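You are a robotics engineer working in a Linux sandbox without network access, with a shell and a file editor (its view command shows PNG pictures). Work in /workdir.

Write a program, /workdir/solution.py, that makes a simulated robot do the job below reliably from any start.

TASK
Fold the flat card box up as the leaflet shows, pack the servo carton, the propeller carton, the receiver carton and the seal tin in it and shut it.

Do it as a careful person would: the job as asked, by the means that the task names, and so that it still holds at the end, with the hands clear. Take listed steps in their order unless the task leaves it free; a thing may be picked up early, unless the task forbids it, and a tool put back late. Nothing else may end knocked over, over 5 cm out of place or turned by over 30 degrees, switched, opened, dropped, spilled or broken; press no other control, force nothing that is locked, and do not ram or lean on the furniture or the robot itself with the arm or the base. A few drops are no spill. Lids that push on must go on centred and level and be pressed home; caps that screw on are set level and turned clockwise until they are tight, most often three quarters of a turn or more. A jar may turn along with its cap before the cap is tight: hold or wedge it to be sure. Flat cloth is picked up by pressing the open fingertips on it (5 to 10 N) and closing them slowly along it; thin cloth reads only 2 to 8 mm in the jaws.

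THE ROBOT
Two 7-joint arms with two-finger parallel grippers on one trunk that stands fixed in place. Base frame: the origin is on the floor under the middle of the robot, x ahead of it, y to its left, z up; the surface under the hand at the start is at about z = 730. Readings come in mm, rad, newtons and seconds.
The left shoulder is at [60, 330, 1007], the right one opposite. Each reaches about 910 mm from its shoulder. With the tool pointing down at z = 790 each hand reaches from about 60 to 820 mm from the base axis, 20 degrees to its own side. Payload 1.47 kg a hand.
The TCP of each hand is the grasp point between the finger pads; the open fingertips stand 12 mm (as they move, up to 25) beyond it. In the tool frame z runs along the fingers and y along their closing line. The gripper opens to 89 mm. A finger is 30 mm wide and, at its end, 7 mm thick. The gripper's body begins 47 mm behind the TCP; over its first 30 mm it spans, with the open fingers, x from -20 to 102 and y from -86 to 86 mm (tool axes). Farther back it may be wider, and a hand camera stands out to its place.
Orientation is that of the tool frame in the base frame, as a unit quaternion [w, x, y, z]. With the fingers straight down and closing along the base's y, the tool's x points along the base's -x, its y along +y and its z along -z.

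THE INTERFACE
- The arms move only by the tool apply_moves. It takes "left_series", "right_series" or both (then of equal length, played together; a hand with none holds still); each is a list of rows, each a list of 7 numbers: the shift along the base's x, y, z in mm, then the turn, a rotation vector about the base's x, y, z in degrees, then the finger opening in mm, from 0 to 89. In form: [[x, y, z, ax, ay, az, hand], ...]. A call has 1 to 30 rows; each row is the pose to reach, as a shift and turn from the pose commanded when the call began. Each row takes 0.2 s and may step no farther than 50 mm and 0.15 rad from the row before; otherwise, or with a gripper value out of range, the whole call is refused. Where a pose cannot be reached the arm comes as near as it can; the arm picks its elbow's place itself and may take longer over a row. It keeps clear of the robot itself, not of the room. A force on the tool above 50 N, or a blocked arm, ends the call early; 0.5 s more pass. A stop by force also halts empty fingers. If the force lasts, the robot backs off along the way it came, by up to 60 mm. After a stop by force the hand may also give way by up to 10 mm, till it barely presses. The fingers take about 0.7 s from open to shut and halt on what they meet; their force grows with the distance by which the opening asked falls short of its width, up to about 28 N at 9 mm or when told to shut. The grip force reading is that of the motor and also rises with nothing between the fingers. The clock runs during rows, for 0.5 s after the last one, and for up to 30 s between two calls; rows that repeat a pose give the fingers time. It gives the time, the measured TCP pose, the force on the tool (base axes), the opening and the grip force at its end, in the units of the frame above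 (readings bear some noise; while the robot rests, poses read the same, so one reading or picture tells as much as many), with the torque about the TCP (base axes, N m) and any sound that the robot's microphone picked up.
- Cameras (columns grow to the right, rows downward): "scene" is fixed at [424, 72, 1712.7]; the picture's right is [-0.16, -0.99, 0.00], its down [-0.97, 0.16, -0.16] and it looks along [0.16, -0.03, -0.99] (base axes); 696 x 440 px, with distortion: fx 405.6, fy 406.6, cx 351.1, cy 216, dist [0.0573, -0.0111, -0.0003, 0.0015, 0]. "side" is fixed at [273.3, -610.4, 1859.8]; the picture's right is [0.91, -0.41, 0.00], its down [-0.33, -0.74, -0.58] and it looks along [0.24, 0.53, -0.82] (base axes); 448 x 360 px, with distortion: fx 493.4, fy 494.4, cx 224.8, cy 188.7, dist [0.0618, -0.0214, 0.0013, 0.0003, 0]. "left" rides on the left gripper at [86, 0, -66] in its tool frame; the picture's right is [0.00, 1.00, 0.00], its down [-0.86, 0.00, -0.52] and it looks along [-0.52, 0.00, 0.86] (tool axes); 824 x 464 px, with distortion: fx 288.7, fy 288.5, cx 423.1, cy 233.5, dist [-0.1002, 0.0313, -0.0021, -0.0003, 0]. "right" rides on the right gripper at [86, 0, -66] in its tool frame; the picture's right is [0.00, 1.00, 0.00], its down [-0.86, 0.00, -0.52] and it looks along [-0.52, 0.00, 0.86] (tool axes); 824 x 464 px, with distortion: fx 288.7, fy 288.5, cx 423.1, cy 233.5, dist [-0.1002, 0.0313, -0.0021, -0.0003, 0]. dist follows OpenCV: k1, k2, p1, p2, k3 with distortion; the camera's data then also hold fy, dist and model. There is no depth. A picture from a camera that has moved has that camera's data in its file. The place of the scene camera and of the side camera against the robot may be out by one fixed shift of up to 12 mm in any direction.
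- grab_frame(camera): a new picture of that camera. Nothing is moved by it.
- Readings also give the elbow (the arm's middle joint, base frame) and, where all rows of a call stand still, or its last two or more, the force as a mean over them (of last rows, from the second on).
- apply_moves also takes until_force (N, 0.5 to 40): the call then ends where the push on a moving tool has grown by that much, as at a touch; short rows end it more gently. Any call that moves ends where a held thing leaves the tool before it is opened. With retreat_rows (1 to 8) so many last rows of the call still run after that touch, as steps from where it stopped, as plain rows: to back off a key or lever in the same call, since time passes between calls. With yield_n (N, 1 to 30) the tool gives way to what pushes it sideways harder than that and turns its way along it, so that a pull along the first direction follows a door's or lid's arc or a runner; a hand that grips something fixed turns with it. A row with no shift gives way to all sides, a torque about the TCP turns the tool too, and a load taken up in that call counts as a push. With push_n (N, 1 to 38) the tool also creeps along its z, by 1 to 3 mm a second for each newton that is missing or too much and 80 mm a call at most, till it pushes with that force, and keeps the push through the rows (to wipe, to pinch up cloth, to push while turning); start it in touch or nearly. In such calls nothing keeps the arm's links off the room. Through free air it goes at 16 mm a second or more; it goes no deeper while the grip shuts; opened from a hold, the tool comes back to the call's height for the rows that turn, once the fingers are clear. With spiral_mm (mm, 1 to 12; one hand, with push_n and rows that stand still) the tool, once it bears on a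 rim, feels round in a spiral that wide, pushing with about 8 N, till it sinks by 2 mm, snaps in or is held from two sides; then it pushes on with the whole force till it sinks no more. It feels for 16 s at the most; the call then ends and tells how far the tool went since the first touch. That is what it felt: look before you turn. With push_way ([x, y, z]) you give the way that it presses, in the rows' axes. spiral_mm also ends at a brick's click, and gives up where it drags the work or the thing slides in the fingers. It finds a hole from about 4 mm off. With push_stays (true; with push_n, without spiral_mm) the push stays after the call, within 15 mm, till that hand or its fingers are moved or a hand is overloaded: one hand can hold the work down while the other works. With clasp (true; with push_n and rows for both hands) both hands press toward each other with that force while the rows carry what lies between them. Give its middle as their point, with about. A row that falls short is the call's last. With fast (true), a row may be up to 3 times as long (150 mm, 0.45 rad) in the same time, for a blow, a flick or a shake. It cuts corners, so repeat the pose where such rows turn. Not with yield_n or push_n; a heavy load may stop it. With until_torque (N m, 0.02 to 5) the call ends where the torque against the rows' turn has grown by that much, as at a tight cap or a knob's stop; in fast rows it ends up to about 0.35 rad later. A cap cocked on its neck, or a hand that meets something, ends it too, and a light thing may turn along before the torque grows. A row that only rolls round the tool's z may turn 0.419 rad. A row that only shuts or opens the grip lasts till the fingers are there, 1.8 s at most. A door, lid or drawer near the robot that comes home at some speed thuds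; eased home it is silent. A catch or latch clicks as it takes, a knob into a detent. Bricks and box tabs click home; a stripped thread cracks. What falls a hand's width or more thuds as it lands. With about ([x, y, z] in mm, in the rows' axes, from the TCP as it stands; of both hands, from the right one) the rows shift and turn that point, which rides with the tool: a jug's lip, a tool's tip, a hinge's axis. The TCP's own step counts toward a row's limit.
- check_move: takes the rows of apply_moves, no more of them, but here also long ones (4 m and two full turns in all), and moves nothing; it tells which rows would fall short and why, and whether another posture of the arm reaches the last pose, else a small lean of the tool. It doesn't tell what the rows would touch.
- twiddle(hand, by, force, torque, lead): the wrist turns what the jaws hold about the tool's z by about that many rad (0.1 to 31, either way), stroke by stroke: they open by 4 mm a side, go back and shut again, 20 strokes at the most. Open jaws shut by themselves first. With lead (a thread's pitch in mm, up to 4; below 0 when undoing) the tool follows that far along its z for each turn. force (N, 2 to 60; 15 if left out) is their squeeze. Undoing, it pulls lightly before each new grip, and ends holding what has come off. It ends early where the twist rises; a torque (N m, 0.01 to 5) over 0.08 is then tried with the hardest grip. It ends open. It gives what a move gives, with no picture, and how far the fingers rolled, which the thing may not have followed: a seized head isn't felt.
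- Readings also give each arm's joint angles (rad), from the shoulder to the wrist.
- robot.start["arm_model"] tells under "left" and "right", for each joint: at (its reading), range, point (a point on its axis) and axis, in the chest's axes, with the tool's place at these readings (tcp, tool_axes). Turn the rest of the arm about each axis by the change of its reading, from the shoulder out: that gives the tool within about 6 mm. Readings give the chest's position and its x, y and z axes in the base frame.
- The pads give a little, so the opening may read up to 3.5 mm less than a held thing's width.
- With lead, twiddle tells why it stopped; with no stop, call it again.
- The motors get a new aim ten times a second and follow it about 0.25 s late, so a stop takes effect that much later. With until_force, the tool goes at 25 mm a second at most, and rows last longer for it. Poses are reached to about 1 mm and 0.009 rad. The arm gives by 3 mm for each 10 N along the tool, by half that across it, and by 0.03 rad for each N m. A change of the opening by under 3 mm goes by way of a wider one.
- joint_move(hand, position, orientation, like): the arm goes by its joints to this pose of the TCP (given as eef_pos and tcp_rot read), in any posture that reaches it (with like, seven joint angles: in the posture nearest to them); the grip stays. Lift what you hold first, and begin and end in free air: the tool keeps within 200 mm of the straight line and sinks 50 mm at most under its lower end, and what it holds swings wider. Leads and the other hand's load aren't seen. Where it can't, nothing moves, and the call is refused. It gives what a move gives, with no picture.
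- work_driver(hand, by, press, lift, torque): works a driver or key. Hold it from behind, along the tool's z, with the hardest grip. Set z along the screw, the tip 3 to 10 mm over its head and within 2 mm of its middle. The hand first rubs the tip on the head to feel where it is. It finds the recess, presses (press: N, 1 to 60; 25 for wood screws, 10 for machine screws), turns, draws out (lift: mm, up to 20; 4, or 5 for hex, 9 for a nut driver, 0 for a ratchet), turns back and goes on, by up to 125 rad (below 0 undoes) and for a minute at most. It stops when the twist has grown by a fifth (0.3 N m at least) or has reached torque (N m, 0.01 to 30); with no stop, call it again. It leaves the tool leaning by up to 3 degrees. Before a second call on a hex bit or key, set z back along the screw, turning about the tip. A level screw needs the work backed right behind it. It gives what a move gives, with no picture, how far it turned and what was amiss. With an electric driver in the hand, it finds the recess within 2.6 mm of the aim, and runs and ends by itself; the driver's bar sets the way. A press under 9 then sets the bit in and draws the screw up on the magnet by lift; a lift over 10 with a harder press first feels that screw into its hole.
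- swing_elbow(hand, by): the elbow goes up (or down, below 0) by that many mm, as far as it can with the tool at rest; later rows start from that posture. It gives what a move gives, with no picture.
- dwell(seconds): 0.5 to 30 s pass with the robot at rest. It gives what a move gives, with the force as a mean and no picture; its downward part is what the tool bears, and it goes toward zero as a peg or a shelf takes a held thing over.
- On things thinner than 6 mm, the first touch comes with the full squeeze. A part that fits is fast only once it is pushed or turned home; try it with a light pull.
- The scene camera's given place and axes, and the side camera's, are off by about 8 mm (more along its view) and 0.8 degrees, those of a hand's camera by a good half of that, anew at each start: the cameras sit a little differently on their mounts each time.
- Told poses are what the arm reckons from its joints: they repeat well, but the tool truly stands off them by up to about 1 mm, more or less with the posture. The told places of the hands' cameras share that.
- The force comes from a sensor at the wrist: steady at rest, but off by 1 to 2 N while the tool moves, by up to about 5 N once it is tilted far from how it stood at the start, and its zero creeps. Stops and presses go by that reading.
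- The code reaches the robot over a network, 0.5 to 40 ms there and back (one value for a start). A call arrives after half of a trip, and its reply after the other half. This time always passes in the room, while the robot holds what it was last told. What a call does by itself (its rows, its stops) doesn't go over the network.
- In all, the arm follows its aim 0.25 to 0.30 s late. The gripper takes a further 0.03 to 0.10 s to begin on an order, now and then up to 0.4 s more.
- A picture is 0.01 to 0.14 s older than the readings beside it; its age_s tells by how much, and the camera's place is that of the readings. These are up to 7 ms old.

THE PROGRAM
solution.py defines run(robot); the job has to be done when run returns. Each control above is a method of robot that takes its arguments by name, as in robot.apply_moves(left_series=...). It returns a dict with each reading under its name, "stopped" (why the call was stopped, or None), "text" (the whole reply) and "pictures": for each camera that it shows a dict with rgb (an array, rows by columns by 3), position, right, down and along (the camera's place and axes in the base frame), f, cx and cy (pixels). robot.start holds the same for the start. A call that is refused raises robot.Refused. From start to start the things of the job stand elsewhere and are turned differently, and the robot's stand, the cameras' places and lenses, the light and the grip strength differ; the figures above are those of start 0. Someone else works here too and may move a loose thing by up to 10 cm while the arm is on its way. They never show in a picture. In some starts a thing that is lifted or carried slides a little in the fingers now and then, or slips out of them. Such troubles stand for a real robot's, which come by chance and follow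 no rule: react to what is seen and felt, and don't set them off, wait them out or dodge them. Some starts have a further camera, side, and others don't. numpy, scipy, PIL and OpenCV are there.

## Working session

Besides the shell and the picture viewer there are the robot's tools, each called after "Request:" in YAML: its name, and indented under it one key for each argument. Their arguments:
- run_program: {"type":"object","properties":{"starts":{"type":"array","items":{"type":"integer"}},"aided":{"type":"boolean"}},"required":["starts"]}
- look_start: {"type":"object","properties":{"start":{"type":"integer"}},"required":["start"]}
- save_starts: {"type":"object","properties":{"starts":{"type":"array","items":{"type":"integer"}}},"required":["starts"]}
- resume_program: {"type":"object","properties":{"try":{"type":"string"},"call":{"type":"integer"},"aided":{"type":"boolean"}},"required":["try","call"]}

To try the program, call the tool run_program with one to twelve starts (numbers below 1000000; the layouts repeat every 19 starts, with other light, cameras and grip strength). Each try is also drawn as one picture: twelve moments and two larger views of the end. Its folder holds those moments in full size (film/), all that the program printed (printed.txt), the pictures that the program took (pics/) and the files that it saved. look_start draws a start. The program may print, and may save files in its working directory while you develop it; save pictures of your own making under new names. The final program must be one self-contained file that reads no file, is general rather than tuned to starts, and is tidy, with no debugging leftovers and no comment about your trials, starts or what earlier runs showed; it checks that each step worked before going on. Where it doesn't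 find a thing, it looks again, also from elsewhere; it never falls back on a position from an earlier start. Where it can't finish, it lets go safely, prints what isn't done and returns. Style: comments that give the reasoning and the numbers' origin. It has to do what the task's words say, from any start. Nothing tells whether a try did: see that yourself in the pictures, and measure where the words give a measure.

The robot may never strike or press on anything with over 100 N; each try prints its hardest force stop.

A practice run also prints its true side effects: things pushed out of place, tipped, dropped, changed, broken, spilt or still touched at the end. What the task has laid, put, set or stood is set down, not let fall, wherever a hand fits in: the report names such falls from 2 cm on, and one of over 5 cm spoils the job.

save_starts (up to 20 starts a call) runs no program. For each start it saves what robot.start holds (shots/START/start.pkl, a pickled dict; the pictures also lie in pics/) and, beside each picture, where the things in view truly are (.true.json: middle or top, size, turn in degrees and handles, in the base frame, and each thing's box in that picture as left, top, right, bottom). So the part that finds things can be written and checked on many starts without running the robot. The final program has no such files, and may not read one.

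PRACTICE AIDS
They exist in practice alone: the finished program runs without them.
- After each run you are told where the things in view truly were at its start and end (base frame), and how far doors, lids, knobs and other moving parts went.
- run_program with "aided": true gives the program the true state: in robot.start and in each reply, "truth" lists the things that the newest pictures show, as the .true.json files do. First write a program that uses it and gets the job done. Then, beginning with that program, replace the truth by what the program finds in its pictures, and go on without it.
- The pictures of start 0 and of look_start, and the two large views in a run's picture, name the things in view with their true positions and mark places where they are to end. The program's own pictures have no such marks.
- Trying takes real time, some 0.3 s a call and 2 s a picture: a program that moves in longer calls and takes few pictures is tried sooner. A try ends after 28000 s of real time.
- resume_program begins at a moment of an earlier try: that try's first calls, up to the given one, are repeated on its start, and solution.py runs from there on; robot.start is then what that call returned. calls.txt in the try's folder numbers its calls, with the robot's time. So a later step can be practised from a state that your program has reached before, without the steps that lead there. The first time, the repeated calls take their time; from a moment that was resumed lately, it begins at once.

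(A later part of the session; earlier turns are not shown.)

```bash
cd /workdir; sed -n 1,380p src/p4_job.py
```

```text
# ---------------------------------------------------------------- the job

LOOK_HEIGHT = 200.0   # of the fingertips: over all of the box in any shape, and it fills the picture
GOOD_FIT = 0.75       # share of an outline that must lie on an edge in the pictures
TRIES = 4
# Shapes of the front wall: on its way up, and rolled over the ears, which pulls the sides square.
CURLED = [{'front wall': wall, 'wall top': top, 'inner wall': inner}
          for wall in range(0, 76, 10) for top in range(0, 91, 30) for inner in (0, 30, 60)]
ROLLED = {name: 90 for name in PANELS if 'side' in name or 'front' in name or name in ('wall top', 'inner wall')}
Grasp = namedtuple('Grasp', 'cost item axes width opening lift packs')


class Job:
    def __init__(self, robot):
        self.robot, self.arms = robot, Arms(robot)
        self.mounts, self.whites = {}, {}
        self.box = self.free_table = self.places = self.busy = None
        self.items = {}

    # ------------------------------------------------------------ looking

    def at(self, point, axes, opening=0.0, touch=(0, 0, 0)):
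        """tip_pose in the box frame."""
        return tip_pose(self.box.to_base(point), self.box.axes @ axes, opening, touch)

    def tip(self, hand, touch=(0, 0, 0)):
        """Where that spot of the fingers is now, in the box frame."""
        pose = self.arms.measured(hand)
        return self.box.to_own(pose.position + pose.axes @ vec(touch[0], touch[1], tip_length(self.arms.aim[hand].opening)))

    def view(self, camera):
        picture = self.robot.grab_frame(camera=camera)['pictures'][camera]
        return View(picture, self.mounts.get(camera), self.whites.get(camera))

    def lookout(self, hand, x=0.0, camera=90, y=150):
        """Beside the box, camera outermost, so that each hand sees the far wall against the table."""
        x, y, _ = self.box.to_base((x, SIGN[hand] * y, 0))
        return tip_pose(vec(min(x, 560), y, TABLE + LOOK_HEIGHT), hand_axes(SIGN[hand] * camera), OPEN)

    def look(self, shapes=({},), x=0.0):
        """Finds the box's place and angles; shapes lists what the last step may have left."""
        for shift, camera in ((0, 90), (60, 60), (-40, 30)):
            self.arms.travel({hand: self.lookout(hand, x + shift, camera) for hand in SIGN}, LOOK_HEIGHT)
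            views = [self.view(hand) for hand in SIGN]
            box = self.box
            for search in (False, True):
                if search:   # it is not where it was: someone or something has moved it
                    box = locate_box(views, best_shape(views, box, shapes), box.place[2] + steps(-60, 60, 4))
                for reaches in ((12, 8, 5), (5, 3, 3)):
                    box, quality = fit_box(views, best_shape(views, box, shapes), reaches)
                if quality > GOOD_FIT:
                    moved = np.linalg.norm(box.place[:2] - self.box.place[:2])
                    self.box = box
                    if moved < 40 or not search:
                        return
                    break
        if quality <= GOOD_FIT:
            raise Failed('the box is not to be seen in any shape that it should have')

    def check_place(self, hand, shapes=({},)):
        """A look with one hand's camera, as it stands, just before the box is touched."""
        views = [self.view(hand)]
        box, quality = fit_box(views, best_shape(views, self.box, shapes), (10, 6, 3, 3))
        if quality < 0.6 or np.linalg.norm(box.place[:2] - self.box.place[:2]) > 15:
            raise Failed('the box has moved')
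        self.box.place = box.place

    def survey(self):
        """Finds the blank, calibrates the hand cameras on it, and finds the table's edge."""
        pictures = self.robot.start['pictures']
        views = [View(pictures[camera]) for camera in (LEFT, RIGHT, 'scene')]
        self.box = locate_box(views, Box((450, 100, 0)), range(-180, 180, 5))
        for hand in sorted(SIGN, key=lambda h: -SIGN[h] * (self.lookout(h).position - self.arms.aim[h].position)[1]):
            self.arms.elbow_up(hand, shifted(self.lookout(hand, y=190), 40 * UP))
        for _ in range(TRIES):
            views, hands = [], []
            for x, camera, y, rise in ((0, 90, 190, 40), (60, 0, 130, 30), (30, 90, 150, -20)):
                self.arms.travel({hand: shifted(self.lookout(hand, x, camera, y), rise * UP) for hand in SIGN})
                views += [self.view(hand) for hand in SIGN]
                hands += list(SIGN)
            box = locate_box(views, self.box, range(-180, 180, 4))
            self.box, mounts, quality = calibrate(views, hands, box)
            if quality > GOOD_FIT:
                self.mounts = mounts
                self.whites = {hand: np.median([v.white for v, h in zip(views, hands) if h == hand], 0) for hand in SIGN}
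                break
        else:
            raise Failed('the flat box is not to be found')
        self.plan_places(self.find_items(KINDS))

    def find_items(self, names):
        """The things lie to the right of the box. Looks there with the camera turned that
        way, then from other places till all are found. Returns the first view."""
        first, missing = None, list(names)
        beside = self.box.place[1] - 220
        for x, y, camera in ((520, beside, 90), (420, beside - 60, 150), (560, beside - 100, 0),
                             (520, beside - 150, 90), (480, beside + 60, -80)):
            self.arms.travel({RIGHT: tip_pose(vec(x, y, TABLE + 250), hand_axes(camera), OPEN)}, LOOK_HEIGHT)
            view = self.view(RIGHT)
            first = first or view
            for name in list(missing):
                item = find_item(view, name)
                if item:
                    self.items[name] = item
                    missing.remove(name)
            if not missing:
                return first
        raise Failed('not found: ' + ', '.join(missing))

    def plan_places(self, view):
        """Chooses where the box is folded, creased and shut, so that both arms reach all of it."""
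        self.free_table = bare_table(view)
        x, y = COARSE.xy[:, 0, 0], COARSE.xy[0, :, 1]
        strip = (y < self.box.place[1] - 200) & (y > self.box.place[1] - 330)
        rows = np.convolve(self.free_table[:, strip].mean(1) > 0.3, np.ones(7), 'valid') == 7
        edge = x[np.argmax(rows)]
        self.free_table[x < edge] = False
        # The front hook needs the inner wall, 179 mm ahead, on the table, and its hand clear of
        # the other shoulder. The flap's hook, 330 mm behind, needs the box as near as it can stand.
        tray_x, lid_x = max(455, edge + 195), max(370, edge + 65)
        # To the left stand other things, so the box takes no more room there than it had. The
        # right hand has to reach the right back ear, and, leaning, past the right wing's hinge.
        leftmost = np.vstack(self.box.pieces())[:, 1].max()
        y = min(self.box.place[1], leftmost - 137,
                SHOULDER[RIGHT][1] + np.sqrt(REACH ** 2 - (tray_x + 117 - SHOULDER[RIGHT][0]) ** 2) + 84,
                SHOULDER[RIGHT][1] + np.sqrt((REACH + 20) ** 2 - (lid_x + 200 - SHOULDER[RIGHT][0]) ** 2) + 50)
        # For shutting, the right hand works under the left arm unless the box is near the middle.
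        self.places = {'tray': vec(tray_x, y, 0), 'lid': vec(lid_x, y, 0), 'shut': vec(max(425, edge + 110), min(y, 110), 0)}
        self.edge = edge

    # ------------------------------------------------------------ moving the small things

    def obstacles(self, but):
        """Points on the top edges of the other things and on all edges of the box."""
        loops = [item.pieces()[0][len(item.outline()):] for name, item in self.items.items() if name != but]
        loops += [piece[len(piece) // 2:] for piece in self.box.pieces()]
        return np.vstack([np.linspace(a, b, 2 + int(np.linalg.norm(b - a) / 6))
                          for loop in loops for a, b in zip(loop, np.roll(loop, -1, 0))])

    def grasp_pose(self, grasp, item, opening, rise=0.0):
        """The TCP's height does not change as the fingers shut, though the tips' does."""
        tips = item.to_base((0, 0, item.level + grasp.lift + rise))
        return tip_pose(tips, item.axes @ grasp.axes, grasp.width)._replace(opening=opening)

    def plan_grasp(self, item):
        """The best way to take it: fingers clear of its neighbours, the hand upright if that
        reaches, and across its width, since only so can it be packed."""
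        obstacles, kind = self.obstacles(item.name), item.kind
        obstacles = obstacles[obstacles[:, 2] > TABLE + 4]
        ahead = bearing(RIGHT, item.place)
        grasps = []
        for camera in range(0, 360, 15 if item.round else 90):
            askew = abs(wrap(camera + item.place[2] - ahead))
            width = kind.length if camera % 180 else kind.width
            toward = camera + 180 * (askew < 90)
            lean = next((a for a in range(0, 51, 5) if REACH > np.linalg.norm(
                item.place[:2] - SHOULDER[RIGHT] + HAND_LENGTH * cos_sin(a)[1] * heading(toward + item.place[2])[:2])), None)
            if askew > 155 or lean is None or (lean and askew > 90):
                continue
            for spare in (22, 15, 9):
                # The tips stay 6 mm over the table, the lower corner of leaning ones 4.5 mm.
                grasp = Grasp(0, item, hand_axes(camera, lean, toward), width, width + spare,
                              max(6, 4.5 + PAD_HALF * cos_sin(lean)[1]), lean == 0 and width == kind.width)
                clear = min(hand_clearance(self.grasp_pose(grasp, item, grasp.opening, rise), obstacles)
                            for rise in (0, 25, 50)) if len(obstacles) else 99
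                cost = 12 * max(0, 8 - clear) + 30 * (not grasp.packs) + lean + askew / 20 - spare / 3
                grasps.append(grasp._replace(cost=cost + 200 * (clear < 1)))
        if not grasps:
            raise Failed(f'the {item.name} is out of reach')
        return min(grasps, key=lambda g: g.cost)

    def pick(self, name, height):
        """Takes a thing after a close look, and returns the grasp. It may have been moved
        since it was seen, so the look is repeated till it lies where the hand is aimed."""
        for _ in range(TRIES):
            item = self.items[name]
            grasp = self.plan_grasp(item)
            self.arms.travel({RIGHT: self.grasp_pose(grasp, item, grasp.opening, 45)}, height)
            view, height = self.view(RIGHT), 60
            seen, quality = fit_item(view, item)
            if quality < 0.6:
                seen = find_item(view, name)
            if seen is None:
                self.find_items([name])
                height = LOOK_HEIGHT
                continue
            self.items[name] = seen
            if item.round:
                seen.place[2] = item.place[2]
            if np.linalg.norm(seen.place[:2] - item.place[:2]) < 8 and abs(seen.place[2] - item.place[2]) < 10:
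                break
        else:
            raise Failed(f'the {name} does not lie still')
        self.arms.go(RIGHT, *(self.grasp_pose(grasp, seen, grasp.opening, rise) for rise in (30, 0)), step=12, hold=1)
        self.arms.grip(RIGHT, 0)
        if abs(self.arms.width(RIGHT) - grasp.width + 1) > 3.5:
            self.arms.grip(RIGHT, grasp.opening)
            raise Failed(f'the fingers did not shut on the {name}')
        return grasp._replace(item=seen)

    def carry(self, grasp, *poses, step=30):
        self.arms.go(RIGHT, *poses, step=step, hold=1, carrying=True)
        if self.arms.width(RIGHT) < grasp.width - 5:
            raise Failed(f'the {grasp.item.name} slipped out')

    def put(self, grasp, goal):
        """From above the goal: down till it touches, let go, and up."""
        self.carry(grasp, self.grasp_pose(grasp, goal, 0, 7), step=15)
        self.arms.go(RIGHT, self.grasp_pose(grasp, goal, 0, -4), step=3, until_force=2, carrying=True)
        self.arms.grip(RIGHT, grasp.width + 7)
        self.arms.go(RIGHT, self.grasp_pose(grasp, goal, grasp.width + 7, 70), step=15)
        self.items[goal.name] = goal

    def park(self, grasp):
        """Sets the held thing on the nearest bare spot that is out of the way and in easy reach."""
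        item = grasp.item
        others = FINE.draw([i.pieces()[0] for name, i in self.items.items() if name != item.name])
        others = cv2.resize(others, COARSE.shape[::-1], interpolation=cv2.INTER_NEAREST)
        room = cv2.distanceTransform((self.free_table & ~self.busy).astype(np.uint8), cv2.DIST_C, 3) * COARSE.cell
        fingers = cv2.dilate(others, np.ones((19, 27), np.uint8)) == 0   # 36 mm along x, 52 mm along y
        good = fingers & (np.linalg.norm(COARSE.xy - SHOULDER[RIGHT], axis=-1) < REACH - 15) & (room > 20)
        if not good.any():
            raise Failed(f'there is no room to set the {item.name} aside')
        cost = np.linalg.norm(COARSE.xy - item.place[:2], axis=-1) + 25 * np.maximum(0, 40 - room)
        xy = COARSE.xy[np.unravel_index(np.argmin(np.where(good, cost, np.inf)), COARSE.shape)]
        camera = np.degrees(np.arctan2(grasp.axes[1, 0], grasp.axes[0, 0]))
        goal = Item(item.name, (*xy, -camera))
        start, end = (self.grasp_pose(grasp, i, 0, 30) for i in (item, goal))
        self.carry(grasp, start, start, *self.arms.swing(RIGHT, start, end))
        self.put(grasp, goal)

    def make_room(self):
        """Sets aside what lies where the box and the fingers will go."""
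        working = [Box(self.places[key]).to_base(prism(rectangle(-250, 335, -150, 150), 0, 0)) for key in ('tray', 'lid')]
        swept = [p for place in np.linspace(self.box.place, self.places['tray'], 12) for p in Box(place).pieces()]
        swept.append(self.box.to_base(prism(rectangle(-15, 15, -172, -130), 0, 0)))   # the fingers at the first side
        self.busy = (COARSE.draw([np.vstack(working)]) | cv2.dilate(COARSE.draw(swept), disc(3))) > 0
        for _ in range(3 * len(KINDS)):
            grasps = [self.plan_grasp(item) for item in self.items.values() if (COARSE.draw(item.pieces()) & self.busy).any()]
            if not grasps:
                return
            name = min(grasps, key=lambda g: g.cost).item.name
            try:
                self.park(self.pick(name, 70))
            except Failed as trouble:
                self.recover(trouble)
                self.find_items(KINDS)
        raise Failed('things lie in the way of the box')

    # ------------------------------------------------------------ steps that are checked

    def recover(self, trouble):
        """Lets go, and takes the hands up out of the way."""
        print('Trying again:', trouble)
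        for hand in SIGN:
            self.withdraw(hand)

    def withdraw(self, hand):
        self.arms.sync(hand)
        pose = self.arms.aim[hand]
        if pose.opening == 0 and self.arms.width(hand) > 2:
            self.arms.grip(hand, self.arms.width(hand) + 12)
            pose = self.arms.aim[hand]
        if pose.position[2] < TABLE + 120:
            self.arms.go(hand, shifted(pose, -80 * pose.axes[:, 2]), step=15)

    def until(self, what, done, action, shapes=({},), x=0.0):
        """Does the action and looks, till the look shows that it is done."""
        for attempt in range(TRIES):
            if done():
                return
            try:
                action(attempt)
            except Failed as trouble:
                self.recover(trouble)
            self.look(shapes, x)
        if not done():
            raise Failed(what)

    def pin(self, hand, xy, camera, lean, opening=70):
        """Presses the box on the table with the open fingertips' corners. The hand leans away
        from the work, and keeps pressing while the other one moves."""
        axes = hand_axes(camera, lean)

        def pose(depth):
            return self.at(vec(*xy, 3) + depth * axes[:, 2], axes, opening, (PAD_HALF, 0, 0))

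        self.arms.travel({hand: pose(-70)}, LOOK_HEIGHT - 20)
        self.check_place(OTHER[hand])
        self.arms.go(hand, pose(-5), step=20, hold=1)
        self.arms.go(hand, pose(7), step=3, hold=2)
        self.arms.go(hand, self.arms.aim[hand], hold=2, push_n=25, push_stays=True, push_way=[0, 0, -1])
        self.check_place(OTHER[hand])

    def release(self, worker):
        """The working hand goes up first, so that the box is pinned as long as it is near."""
        pose = self.arms.aim[worker]
        self.arms.go(worker, shifted(pose, UP * max(0, TABLE + 110 - pose.position[2])))
        self.withdraw(OTHER[worker])

    def move_box(self, hand, goal):
        """Pinches that hand's side wall, lays the tray flat if it is tipped, and slides it to the goal."""
        def done():
            off = np.abs(self.box.place - goal)
            return off[0] < 8 and off[1] < 8 and off[2] < 4 and self.box.angles['tray'] < 5

        def action(_):
            tipped = self.box.angles['tray']

            def pose(place, angle, opening, rise=0.0):
                box, (c, s) = Box(place), cos_sin(angle)
                axes = hand_axes(0, angle - tipped / 2)
                # The tips go half way down the wall, which is above the packed things.
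                point = vec(HALF_LENGTH - 80 * c + 26 * s, SIGN[hand] * HALF_WIDTH, HALF_CARD + 80 * s + 26 * c)
                return tip_pose(box.to_base(point - rise * axes[:, 2]), box.axes @ axes, 3)._replace(opening=opening)

            self.arms.travel({hand: pose(self.box.place, tipped, 40, 55), OTHER[hand]: self.lookout(OTHER[hand], y=220)}, LOOK_HEIGHT)
            self.check_place(OTHER[hand])
            place = self.box.place
            self.arms.go(hand, pose(place, tipped, 40, 40), pose(place, tipped, 40), step=15)
            self.arms.grip(hand, 0)
            if not 0.5 < self.arms.width(hand) < 6:
                raise Failed('the fingers did not shut on the wall')
            self.box = Box(goal, {**self.box.angles, 'tray': 0, 'back wall': self.box.angles['back wall'] + tipped})
            self.arms.go(hand, *(pose(place, a, 0, 1.5) for a in steps(tipped, 0, 4)),
                         *(pose(p, 0, 0, 1.5) for p in np.linspace(place, goal, 10)), pose(goal, 0, 0), step=10, hold=1)
            self.arms.grip(hand, 28)
            self.arms.go(hand, pose(goal, 0, 28, 60), step=15)

        self.until('the box cannot be moved', done, action)

    # ------------------------------------------------------------ creases

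    def feel_table(self, hand, pose):
        """The tips' height when they just touch the table; pose(z) is a spot clear of the card."""
        self.arms.travel({hand: pose(8)}, LOOK_HEIGHT - 20)
        if not self.arms.go(hand, pose(-4), step=2, until_force=3):
            raise Failed('the table was not felt')
        height = self.tip(hand)[2]
        if height > 2.2:
            raise Failed('the fingers came down on something')
        self.arms.go(hand, pose(height + 0.1))
        return height + 0.1

    def crease(self, hand, name, length, along, hook_camera, push_camera, over):
        """Folds a panel that lies on the table, with the shut fingers, to the angle over.

        Nothing fits under flat card. So the fingers press against its edge and rise, and
        friction takes the edge along. It springs back, but stays open enough for the
        fingers to get under it, and from there they push it over."""
        panel = PANELS[name]
        out = heading(panel.heading)
        hinge = vec(*panel.hinge, 0) + along
        narrow = (-PAD_HALF * round(cos_sin(hook_camera - panel.heading)[0]), 0, 0)
        contact = length - 11   # where the fingers bear on the panel, from its hinge
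        table = 0.0

        def hook(distance, height):
            return self.at(hinge + distance * out + height * UP, hand_axes(hook_camera), 0, narrow)

        def push(angle):
            c, s = cos_sin(angle)
            camera = np.interp(angle, [55, 90], [hook_camera, push_camera])
            if angle <= 90:   # the edge runs up the fingers' side
                distance = length * c + HALF_CARD + finger_reach(*cos_sin(camera - panel.heading))
                height, lean = min(length * s - 10, contact), 0
            elif (push_camera - panel.heading) % 180 == 0:   # a pad's corner bears on the panel
                distance, height, lean = contact * c + HALF_CARD * s + PAD_HALF, contact * s + HALF_CARD * (1 - c), 0
            else:   # a pad's round end does, once the bar behind it is clear
                distance = contact * c + (HALF_CARD + PAD_END) * s + PAD_END + np.interp(angle, [90, 125], [FINGER - PAD, 0])
                height = contact * s + HALF_CARD - (HALF_CARD + PAD_END) * c - PAD_END
                lean = np.interp(angle, [90, 130], [0, 10])
            return self.at(hinge + distance * out + (table + height) * UP, hand_axes(camera, lean, panel.heading))

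        angle = self.box.angles[name]
        if angle < 45:
            table = self.feel_table(hand, lambda z: hook(length + 8, z))
            if angle < 8:
                self.arms.go(hand, hook(length - 4, table), step=2, hold=2)
                hinge = hinge + ((self.tip(hand, narrow) - hinge) @ out + 0.3 - length) * out
```

```bash
cd /workdir; sed -n 380,730p src/p4_job.py; cat off.py; cat lg.py; cat /tmp/a.py
```

```text
                hinge = hinge + ((self.tip(hand, narrow) - hinge) @ out + 0.3 - length) * out
                # The arm's give turns 8.5 mm of overlap into about 11 N on the edge.
                arc = [(length - 8.5) * vec(*cos_sin(a)) for a in steps(0, 45, 3)]
                self.arms.go(hand, hook(length - 8.5, table), step=2, hold=1)
                self.arms.go(hand, *(hook(d, table + z) for d, z in arc), hold=1)
                self.arms.go(hand, hook(length + 10, 35), step=8)
                self.arms.go(hand, hook(length + 10, table + 1), step=8)
            self.arms.go(hand, hook(length, table + 1), hook(length - 3, table + 2), step=6, hold=1)
            self.arms.go(hand, *(hook(length * cos_sin(a)[0] - 3, length * cos_sin(a)[1] - 8) for a in steps(15, 55, 5)))
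            angle = 60
        else:
            angle = min(angle - 10, 85)
            clear = self.box.axes @ out * 10
            self.arms.travel({hand: shifted(push(angle), clear + 50 * UP)}, LOOK_HEIGHT - 20)
            self.arms.go(hand, shifted(push(angle), clear), step=15)
        self.arms.go(hand, *(push(a) for a in steps(angle, over, 8)), step=10, hold=2)
        self.arms.wait(25)   # the crease goes on setting while it is held
        self.arms.go(hand, *(push(a) for a in steps(over, 90, 10)), shifted(push(90), self.box.axes @ out * 22), hold=1)

    def fold(self, name, least, over, worker, pinning, *crease, x=0.0):
        """Creases a panel, farther each time, till it stands at the least angle by itself."""
        def action(attempt):
            self.pin(OTHER[worker], *pinning)
            self.crease(worker, name, *crease, min(over + 6 * attempt * (self.box.angles[name] > 45), 168))
            self.release(worker)

        self.until(f'the {name} is not folded', lambda: self.box.angles[name] >= least, action,
                   [{name: angle} for angle in range(0, 126, 5)], x)

    def fold_sides(self):
        # A crease keeps about 0.6 of the angle that it was bent to. The sides should not
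        # pass square, or the inner wall and the wings would land on them.
        for hand in (RIGHT, LEFT):
            sign = SIGN[hand]
            self.fold(hand + ' side', 80, 155, hand, ((0, -58 * sign), -90 * sign, 15), 48.4, 0, 90 * sign, 90 * sign)
            self.box.angles.update({hand + ' front ear': -10, hand + ' back ear': -10})   # they lag behind their side
            if hand == RIGHT:   # now there is a wall to take it by
                self.move_box(RIGHT, self.places['tray'])

    def sweep_ear(self, hand, end, over):
        """The shut fingers go round the ear's upright hinge, outside it, and press it past square."""
        sign = SIGN[hand]
        # Pressing an ear over bends its side back out to about 82 degrees.
        side = turn((1, 0, 0), sign * (min(self.box.angles[hand + ' side'], 82) - 90))

        def pose(angle, spare=0.0, height=13.0):
            c, s = cos_sin(angle)
            point = vec(end * 73.3, 0, height) + 36 * vec(end * c, -sign * s, 0)
            point += (HALF_CARD + finger_reach(s, c) + spare) * vec(end * s, sign * c, 0)
            return self.at(vec(0, sign * HALF_WIDTH, HALF_CARD) + side @ point, side @ hand_axes(0))

        start = self.box.angles[hand + (' back ear' if end > 0 else ' front ear')] - 15
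        self.arms.travel({hand: pose(start, 9, 70)}, 75)
        if self.arms.go(hand, pose(start, 9), step=10, until_force=8):
            raise Failed('the fingers came down on an ear')
        self.arms.go(hand, *(pose(a) for a in steps(start, over, 10)), hold=2)
        self.arms.wait(6)
        self.arms.go(hand, *(pose(a) for a in steps(over, 70, 10)), pose(70, 5), pose(70, 5, 75))

    def fold_ears(self):
        for hand, sign in SIGN.items():
            ears = {hand + ' back ear': 1, hand + ' front ear': -1}

            def action(attempt):
                self.pin(OTHER[hand], (0, -58 * sign), -90 * sign, 15)
                for name, end in ears.items():
                    if self.box.angles[name] < 70:
                        self.sweep_ear(hand, end, 152 + 4 * attempt)
                self.release(hand)

            angles = (-10, 15, 35, 55, 70, 85, 100)
            self.until(f'the {hand} ears are not folded in', lambda: min(self.box.angles[e] for e in ears) >= 70, action,
                       [dict(zip(ears, (a, b))) for a in angles for b in angles])

    # ------------------------------------------------------------ the front wall

    @staticmethod
    def on_inner_wall(wall, top, inner, along, off=HALF_CARD):
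        """(x, z) of a point this far along the inner wall and off its middle plane, outward."""
        point = vec(-HALF_LENGTH, HALF_CARD)
        for angle, length in ((wall, WALL), (wall + top, WALL_TOP), (wall + top + inner, along)):
            c, s = cos_sin(angle)
            point = point + length * vec(-c, s)
        return point - off * vec(s, c)

    def curl_front(self):
        """Front wall, wall top and inner wall share a bend and so spring back flat from a
        small one; the edge must not be let go. One finger lifts a tab by friction, then the
        hand rolls so that the other finger's tip is well under the edge and takes over."""
        opening, apart = 45, 45 + PAD

        def pose(x, z, second=False, roll=0.0, yaw=0.0):
            # The first finger meets the middle of the left tab, the second the edge between the tabs.
            return self.at((x, 40 - apart * second, z), turn(UP, yaw) @ hand_axes(0, roll, -90), opening,
                           (PAD_HALF, apart * (second - 0.5), 0))

        table = self.feel_table(RIGHT, lambda z: pose(-187, z))
        self.arms.go(RIGHT, pose(-175, table), step=2, hold=2)
        error = self.tip(RIGHT, (PAD_HALF, 0, 0))[0] - 0.3 + 179
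        # The three creases bend by 1 : 0.9 : 0.85, as their distances from the edge do.
        arc = [self.on_inner_wall(a, 0.9 * a, 0.85 * a, INNER_WALL + TAB) + vec(error + 5.5, table) for a in range(9)]
        self.arms.go(RIGHT, pose(*arc[0]), step=2, hold=1)
        self.arms.go(RIGHT, *(pose(*point) for point in arc[1:]), hold=2)
        self.arms.go(RIGHT, *(pose(*arc[-1], roll=roll) for roll in steps(3, 15, 3)), hold=1)
        self.arms.go(RIGHT, *(pose(*arc[-1], roll=15, yaw=yaw) for yaw in steps(2, 8, 2)), hold=1)
        arc = [self.on_inner_wall(a, 0.8 * a, 0.7 * a, INNER_WALL) + vec(error + 4, -14) for a in steps(12, 48, 6)]
        self.arms.go(RIGHT, *(pose(*point, True, 15, 8) for point in arc), step=4, hold=2)
        self.arms.go(RIGHT, pose(-200, 75, True, 15), step=10)

    def raise_front(self):
        """Stands the curled wall up. The open fingers end with one outside the front wall and
        one on the inner wall. They tilt only as they move off from the robot, since the left
        shoulder may be near."""
        def pose(x, z, tilt, finger=1):
            return self.at((x, 0, z), hand_axes(-90, tilt, 180), 45, (0, -finger * (22.5 + PAD_END), PAD_END))

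        self.arms.travel({RIGHT: pose(-195, 113, 0)}, 100)
        self.check_place(RIGHT, [{}] + CURLED)   # the box creeps a few mm under the curling
        if self.box.angles['wall top'] < 45:   # the inner wall sticks up, and is pushed along
            path = [pose(-195, 33, 0)] + [pose(*self.on_inner_wall(wall, bend / 2, bend / 2, 36, HALF_CARD + PAD_END), tilt)
                                          for wall, bend, tilt in ((25, 16, 8), (45, 25, 14), (70, 38, 20), (90, 50, 20), (90, 70, 20))]
        else:   # it was rolled before and points inward, so the outer finger has to push
            path = [pose(-150, 100, 20, -1)]
            for wall in steps(self.box.angles['front wall'] - 10, 90, 8):
                c, s = cos_sin(wall)
                path.append(pose(-HALF_LENGTH - 46 * c - 5 * s, HALF_CARD + 46 * s - 5 * c, np.interp(wall, [50, 90], [35, 20]), -1))
        self.arms.go(RIGHT, path[0], step=20)
        self.arms.go(RIGHT, *path[1:], step=6)

    def roll_front(self):
        """The inner finger pushes the inner wall over and down, till the two fingers pinch the double wall."""
        def pose(bend):
            # The finger works toward the edge, for the most leverage in the pinch.
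            along, tilt = np.interp(bend, [100, 150], [36, 41]), np.interp(bend, [90, 150], [20, 0])
            x, z = self.on_inner_wall(90, bend / 2, bend / 2, along, HALF_CARD + PAD_END)
            opening = (x + HALF_LENGTH + HALF_CARD + PAD_END) / cos_sin(tilt)[0] - PAD
            return self.at((x, 0, z), hand_axes(-90, tilt, 180), opening, (0, -opening / 2 - PAD_END, PAD_END))

        def pinch(x, rise=0, opening=0):
            return self.at((x, 0, 15 + rise), hand_axes(-90, 2 * rise, 180), opening)

        self.arms.go(RIGHT, *(pose(bend) for bend in steps(90, 150, 10)), step=3, hold=2)
        self.arms.go(RIGHT, pinch(-70, 0, 22), step=3, hold=1)
        # The tabs drag on the floor before they reach their slots. A pull toward the robot
        # adds to the grip, and a small lift and tilt ease them off the floor.
        for rise in range(8):
            self.arms.go(RIGHT, pinch(-76 - rise / 2, rise), step=3, hold=3)
            if self.arms.width(RIGHT) < 10.5:   # the double wall is 9.7 mm thick
                break
        self.arms.go(RIGHT, pinch(-73), step=3, hold=1)
        self.arms.grip(RIGHT, 14)
        self.arms.grip(RIGHT, 25)

    def seat_tabs(self):
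        """Presses on the wall top till both tabs click into their slots. The hand leans to
        the right, to stay out from under the left arm."""
        def pose(z, opening=0):
            return self.at((-73, -10, z), hand_axes(-90, 15), opening, (PAD_HALF, 0, 0))

        self.arms.go(RIGHT, pose(max(60, self.tip(RIGHT)[2]), 25), step=10)
        # The wall is 51 mm high; the arm's give turns the rest into 15 to 25 N.
        for z in (46, 43, 40):
            self.arms.go(RIGHT, pose(58), hold=3)
            self.arms.go(RIGHT, pose(z), step=2, hold=4)
            if self.arms.heard.count('click') >= 2:
                break
        self.arms.go(RIGHT, pose(60), step=5)

    def fold_front(self):
        def done():
            return self.box.angles['front wall'] > 85 and 'click' in self.arms.heard

        def action(_):
            self.pin(LEFT, (45, 0), 0, 15)
            if self.box.angles['front wall'] < 85:
                if self.box.angles['front wall'] < 12:
                    self.curl_front()
                self.raise_front()
                self.roll_front()
            self.seat_tabs()
            self.release(RIGHT)

        self.arms.heard = ''
        self.until('the front wall is not locked', done, action, CURLED + [ROLLED])

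    # ------------------------------------------------------------ the lid

    def fold_back(self):
        """The back wall is too short to hook with the lid on it. Instead the lid is pinned
        and the tray is tipped up on end about the same crease."""
        def pose(angle, overlap):
            c, s = cos_sin(angle)
            radius = 2 * HALF_LENGTH + HALF_CARD + PAD_END - overlap
            return self.at((HALF_LENGTH - radius * c + 35 * s, -45, HALF_CARD + radius * s + 35 * c),
                           hand_axes(-90, 10 * c, 180), 0, (0, -PAD_END, PAD_END))

        def action(_):
            self.pin(LEFT, (205, 58), 90, 20)
            start = self.box.angles['tray']
            self.arms.travel({RIGHT: pose(start, -15)}, LOOK_HEIGHT - 20)
            self.arms.go(RIGHT, pose(start, 3), step=3, hold=1)
            self.arms.go(RIGHT, *(pose(a, np.interp(a, [0, 30], [3, 5])) for a in steps(start, 90, 3)), hold=2)
            self.arms.wait(20)
            self.arms.go(RIGHT, *(pose(a, 3) for a in steps(85, 35, 5)), pose(35, -25), hold=1)
            self.release(RIGHT)

        self.move_box(LEFT, self.places['lid'])
        self.until('the back wall is not creased', lambda: self.box.angles['tray'] > 28, action,
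                   [{'tray': angle} for angle in range(0, 71, 4)], 100)

    def fold_lid(self):
        # The wings must stand square or more, or they land on the sides. The camera is inward
        # for the hook, clear of whatever stands beside the box, and then turns out of the way.
        self.fold('right wing', 88, 162, RIGHT, ((205, 58), 90, 20), 39.5, vec(200, 0, 0), 90, 0, x=130)
        self.fold('left wing', 88, 162, LEFT, ((170, -50), -90, 25, 60), 39.5, vec(195, 0, 0), -90, 0, x=130)
        # The flap must stay short of square: its rubbing on the front wall keeps the lid shut.
        self.fold('flap', 55, 130, LEFT, ((170, -50), -90, 25, 60), 39.8, vec(0, 35, 0), 0, 0, x=130)
        self.move_box(LEFT, self.box.place)

    # ------------------------------------------------------------ packing and shutting

    def packed(self):
        """The things that lie flat on the box's floor, seen from right over it."""
        self.arms.travel({RIGHT: self.at((0, 26, 150), hand_axes(-90), OPEN)}, 150)
        view, names = self.view(RIGHT), []
        for name, kind in KINDS.items():
            item, quality = fit_item(view, Item(name, (*self.box.to_base((*kind.slot, 0))[:2], self.box.place[2]), 3))
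            if quality > 0.6:
                self.items[name] = item
                names.append(name)
        return names

    def pack_one(self, name):
        grasp = self.pick(name, 100)
        if not grasp.packs:
            self.park(grasp)
            return False
        camera = np.degrees(np.arctan2(grasp.axes[1, 0], grasp.axes[0, 0]))

        def goal(x, y):
            return Item(name, (*self.box.to_base((x, y, 0))[:2], self.box.place[2] - camera), 3)

        # It is carried low, round the raised lid, and lifted over the wall only beside the box.
        x, y = KINDS[name].slot
        start = self.grasp_pose(grasp, grasp.item, 0, 28)
        beside = self.grasp_pose(grasp, goal(x, -175), 0, 25)
        self.carry(grasp, start, start, *self.arms.swing(RIGHT, start, beside))
        self.check_place(LEFT)
        self.carry(grasp, *(self.grasp_pose(grasp, goal(x, across), 0, 58) for across in (-150, -150, y)))
        self.put(grasp, goal(x, y))
        return True

    def pack(self):
        self.arms.travel({LEFT: self.lookout(LEFT, y=240)})
        done = []
        for _ in range(TRIES):
            todo = [name for name in KINDS if name not in done]
            if not todo:
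                return
            self.find_items(todo)
            try:
                for _ in range(3 * len(todo)):
                    name = min(todo, key=lambda n: self.plan_grasp(self.items[n]).cost)
                    if self.pack_one(name):
                        todo.remove(name)
                    if not todo:
                        break
            except Failed as trouble:
                self.recover(trouble)
                self.look()
                self.arms.travel({LEFT: self.lookout(LEFT, y=240)})
            done = self.packed()
        if len(done) < len(KINDS):
            raise Failed('not packed: ' + ', '.join(name for name in KINDS if name not in done))

    def shut_lid(self, _):
        """The left hand pushes the lid up and over while the right keeps the box from sliding.
        Then the right tucks the flap in behind the front wall, and presses the lid home."""
        far_corner, near_corner = (-PAD_HALF, 0, 0), (PAD_HALF, 0, 0)

        def on_lid(back, lid, along, off=0.0):
            c, s = cos_sin(back + lid)
            return vec(HALF_LENGTH, HALF_CARD) + WALL * vec(*cos_sin(back)) + along * vec(c, s) + (HALF_CARD + off) * vec(s, -c)

        def left(back, lid, along=110.0, off=0.0):
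            x, z = on_lid(back, lid, along, off)
            if back + lid < 90:   # till it is upright the lid's end runs up the fingers' side
                x, z = on_lid(back, lid, LID_LENGTH, -HALF_CARD) + vec(HALF_CARD + off, -30)
            return self.at((x, 0, z), hand_axes(0), 0, far_corner)

        def right(x, z, touch=far_corner):
            return self.at((x, 0, z), hand_axes(180, 20), 0, touch)

        def on_flap(lid, flap):
            c, s = cos_sin(90 + lid + flap)
            x, z = on_lid(90, lid, LID_LENGTH, -HALF_CARD) + 30 * vec(c, s) + HALF_CARD * vec(s, -c)
            return right(x, max(z, 59))   # 59 keeps the tips over the front wall

        back = self.box.angles['back wall']
        self.arms.travel({RIGHT: self.at((-110, -150, LOOK_HEIGHT), hand_axes(180))})
        self.arms.travel({RIGHT: right(-100, 35)}, 110)
        self.check_place(LEFT)
        self.arms.travel({LEFT: left(back, 0, off=30)}, LOOK_HEIGHT)
        self.arms.go(RIGHT, right(-79, 35), step=8, hold=1)
        self.arms.go(LEFT, *(left(*shape) for shape in ((back, 0), (60, 2), (80, 6), (90, 15), (90, 30), (90, 45))),
                     left(90, 50, 85), left(90, 55, 55), step=8, hold=1)
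        self.arms.go(RIGHT, right(-110, 35), right(-110, 105), hold=1)
        self.arms.go(LEFT, left(90, 63, 55), step=4, hold=1)
        self.arms.go(RIGHT, *(on_flap(63, a) for a in steps(40, 105, 5)), step=8, hold=1)
        lids = (68, 72, 76, 80)
        self.arms.move({LEFT: [left(90, a, 55) for a in lids], RIGHT: [on_flap(a, min(105, 182 - a)) for a in lids]}, step=2, hold=1)
        self.arms.go(RIGHT, right(-90, 62), right(-110, 100), step=10)
        self.arms.go(LEFT, *(left(90, a, 55) for a in (84, 87, 90)), step=1.5, hold=1)
        self.arms.go(RIGHT, right(-60, 100, near_corner), right(-60, 62, near_corner), hold=1)
        self.arms.go(RIGHT, right(-60, 49, near_corner), step=2, hold=2)
        self.arms.go(LEFT, left(90, 90, 55, 80), step=10)
        self.arms.wait(10)
        self.arms.go(RIGHT, right(-60, 60, near_corner), step=3)
        self.arms.go(RIGHT, right(-60, 120, near_corner), self.at((-110, -150, LOOK_HEIGHT), hand_axes(180)))

    def shut(self):
        self.move_box(LEFT, self.places['shut'])
        shapes = [{'back wall': back, 'lid': lid} for back in (45, 60, 75, 89) for lid in (0, 15, 30, 45, 60, 70, 80, 85, 90)]
        self.until('the lid is not shut', lambda: self.box.angles['back wall'] + self.box.angles['lid'] > 174, self.shut_lid, shapes)


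STEPS = ((Job.survey, 'finding the things'), (Job.make_room, 'making room'),
         (Job.fold_sides, 'folding the sides'), (Job.fold_ears, 'folding the ears'), (Job.fold_front, 'folding the front wall'),
         (Job.fold_back, 'folding the back wall'), (Job.fold_lid, 'folding the wings and the flap'),
         (Job.pack, 'packing'), (Job.shut, 'shutting the lid'))


def run(robot):
    job = Job(robot)
    for number, (step, _) in enumerate(STEPS):
        try:
            step(job)
        except (Failed, robot.Refused) as trouble:
            print(f'Stopped: {trouble}. Not done:', ', '.join(text for _, text in STEPS[number:]))
            for hand in SIGN:
                try:
                    job.withdraw(hand)
                except (Failed, robot.Refused):
                    print(f'The {hand} hand could not be taken clear.')
            return
    print('The box is folded, packed and shut.')
import sys,time,pickle,glob,json
from PIL import Image
exec(''.join(open('/workdir/src/'+f).read() for f in ('p1_geom.py','p2_see.py','p3_arm.py','p4_job.py')))
np.set_printoptions(precision=2,suppress=True,linewidth=200,legacy='1.25')
def load(f):
    p=json.load(open(f.replace('.png','.json'))); p['rgb']=np.array(Image.open(f).convert('RGB')); return p
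def state(run,k=1): return pickle.load(open(glob.glob(f'/workdir/runs/{run}*')[0]+f'/state{k}.pkl','rb'))
def vw(f,st=None):
    h='left' if 'left' in f else 'right' if 'right' in f else 'scene'
    return View(load(f),st['mounts'].get(h) if st else None,st['whites'].get(h) if st else None)
def overlay(v,thing,colour=CARD_COLOUR,s=1):
    im=np.clip(v.rgb*190,0,255).astype(np.uint8); im=cv2.resize(im,None,fx=s,fy=s,interpolation=cv2.INTER_CUBIC)
    P=[v.project(p) for p in thing.pieces()]
    e,w,n,d=find_edges(v,colour,P,3); pts=(np.vstack(P)[e]*w[...,None]).sum(1)
    for p,dd in zip(pts,d): cv2.circle(im,tuple(np.round((p+.5)*s-.5).astype(int)),1,(0,255,0) if abs(dd)<2 else (255,0,0),-1)
    return im[::-1,::-1]
def save(ims,cols,f='/tmp/m1.png'):
    h=max(i.shape[0] for i in ims); w=max(i.shape[1] for i in ims)
    W=np.zeros((h*((len(ims)+cols-1)//cols),w*cols,3),np.uint8)
    for j,i in enumerate(ims): W[j//cols*h:j//cols*h+i.shape[0],j%cols*w:j%cols*w+i.shape[1]]=i
    Image.fromarray(W).save(f)
import sys,glob,re
# lg.py run [first section] [last section] [-s summary]
a=[x for x in sys.argv[1:] if x!='-s']; summ='-s' in sys.argv
for d in sorted(glob.glob('/workdir/runs/%s*'%a[0] if not a[0].endswith('/') else '/workdir/runs/'+a[0][:-1])):
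    lo=int(a[1]) if len(a)>1 else 0; hi=int(a[2]) if len(a)>2 else (lo if len(a)>1 else 99); sec=0
    print('#####',d[14:])
    for l in open(d+'/log.txt'):
        if l.startswith('===='): sec=int(l.split()[1])
        if not lo<=sec<=hi or re.match(r'  File|    [a-z]|\s+[~^]|Traceback|<run_path|\s*$',l): continue
        if summ and (l.startswith('   #') and not re.search('SHORT|HEARD|passed its|blocked',l) or l.startswith(('check_place','pick '))): continue
        print(re.sub(r' +',' ',l.rstrip()).replace('[ ','[').replace(' ]',']')[:230])
exec(open('/workdir/off.py').read())
import os
C={}
for s in range(19):
    from lay import layout
    T=layout(s)
    xs=[t['centre'][0] for n,t in T.items() if 'test plug' in n]
    d=json.load(open(f'shots/{s}/pics/000_scene.true.json'))
    xs=[t['centre'][0] for t in d['things'] if 'plug' in t['name']] or xs
    C[s]=int(round(xs[0]-222)) if xs else None
print(C)
def table_edge(views):
    plan=Plan(2,(150,420),(-400,450))
    score=0
    for view in views:
        light=view.from_above(view.rgb.min(-1),plan)
        grey=view.from_above((np.linalg.norm(view.chroma,axis=-1)<0.2).astype(np.float32),plan)>0.5
        near,far,beyond=light[:-12],light[4:-8],light[12:]
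        step=(far>0.7)&(near>0.02)&(near<0.9*far)&(np.abs(beyond-far)<0.05)&grey[:-12]&grey[4:-8]
        score=score+step.sum(1)*2
    return plan.xy[2:-10,0,0],score
for r in sorted(glob.glob('runs/039*')+glob.glob('runs/036*')+glob.glob('runs/035*')):
    r=r[5:]; st=pickle.load(open(f'runs/{r}/state1.pkl','rb')); s=int(r.split('start')[1])
    fs=[f for f in sorted(glob.glob(f'runs/{r}/pics/*t.png')) if 0<int(f.split('/')[-1][:3])<=20]
    x,sc=table_edge([vw(f,st) for f in fs])
    pk=[(int(x[i]),int(sc[i])) for i in range(len(x)) if sc[i]==sc[max(0,i-6):i+7].max() and sc[i]>0.12*sc.max()]
    print(r,C[s%19],len(fs),sorted(pk,key=lambda p:-p[1])[:5])
```

```bash
cd /workdir; sed -i '1a sys.path.insert(0,"/workdir")' /tmp/a.py; python3 /tmp/a.py 2>&1 | tail -40; cat lay.py | head -30
```

```text
{0: 315, 1: 215, 2: None, 3: 265, 4: None, 5: 215, 6: None, 7: 265, 8: 215, 9: 265, 10: None, 11: 215, 12: 215, 13: 215, 14: None, 15: 265, 16: 265, 17: 315, 18: 215}
035_start10 None 7 [(218, 2758), (186, 462)]
035_start15 265 7 [(272, 2904), (232, 732), (216, 410)]
036_start1 215 7 [(220, 2334), (180, 450)]
036_start11 215 7 [(218, 1946), (188, 544)]
036_start15 265 7 [(272, 2890), (232, 748), (216, 410)]
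036_start17 315 7 [(320, 3282), (234, 592), (236, 592), (216, 588)]
036_start2 None 7 [(222, 2724)]
036_start9 265 7 [(270, 2506), (236, 532)]
039_start19 315 7 [(318, 2810), (230, 1060), (212, 452)]
039_start20 215 7 [(218, 2264), (188, 342)]
039_start21 None 7 [(222, 2964)]
039_start22 265 7 [(270, 2540), (214, 986)]
039_start23 None 7 [(270, 2804), (230, 1048)]
039_start24 215 7 [(222, 2472), (194, 428)]
039_start25 None 7 [(222, 2964)]
039_start28 265 7 [(272, 2558), (234, 598), (218, 494)]
039_start30 215 7 [(220, 1728), (186, 566)]
039_start32 215 7 [(220, 2574)]
039_start34 265 7 [(270, 2478), (230, 862)]
039_start36 315 7 [(318, 2884), (232, 1166), (216, 686)]
import json,pickle,numpy as np
def layout(s):
    T={}
    for c in ['scene','right','left','side']:
        try: d=json.load(open(f'shots/{s}/pics/000_{c}.true.json'))
        except: continue
        for t in d['things']: T[t['name']]=t
    return T
if __name__=='__main__':
  for s in range(19):
    T=layout(s); b=T['flat card box']; c=np.array(b['centre']); psi=b['yaw']+90; a=np.radians(psi)
    R=np.array([[np.cos(a),-np.sin(a),0],[np.sin(a),np.cos(a),0],[0,0,1]])
    o='%2d c=%s psi=%4.0f '%(s,c.astype(int),psi)
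    for x in (-190,-75,0,200,320):
        p=c+R@[x,0,0]; o+='| %d,%d '%(np.hypot(p[0]-60,p[1]-330),np.hypot(p[0]-60,p[1]+330))
    o+=' items '+' '.join('(%d,%d)'%tuple((R.T@(np.array(T[n]['centre'])-c))[:2]) for n in ('servo carton','propeller carton','receiver carton','seal tin') if n in T)
    print(o)
```

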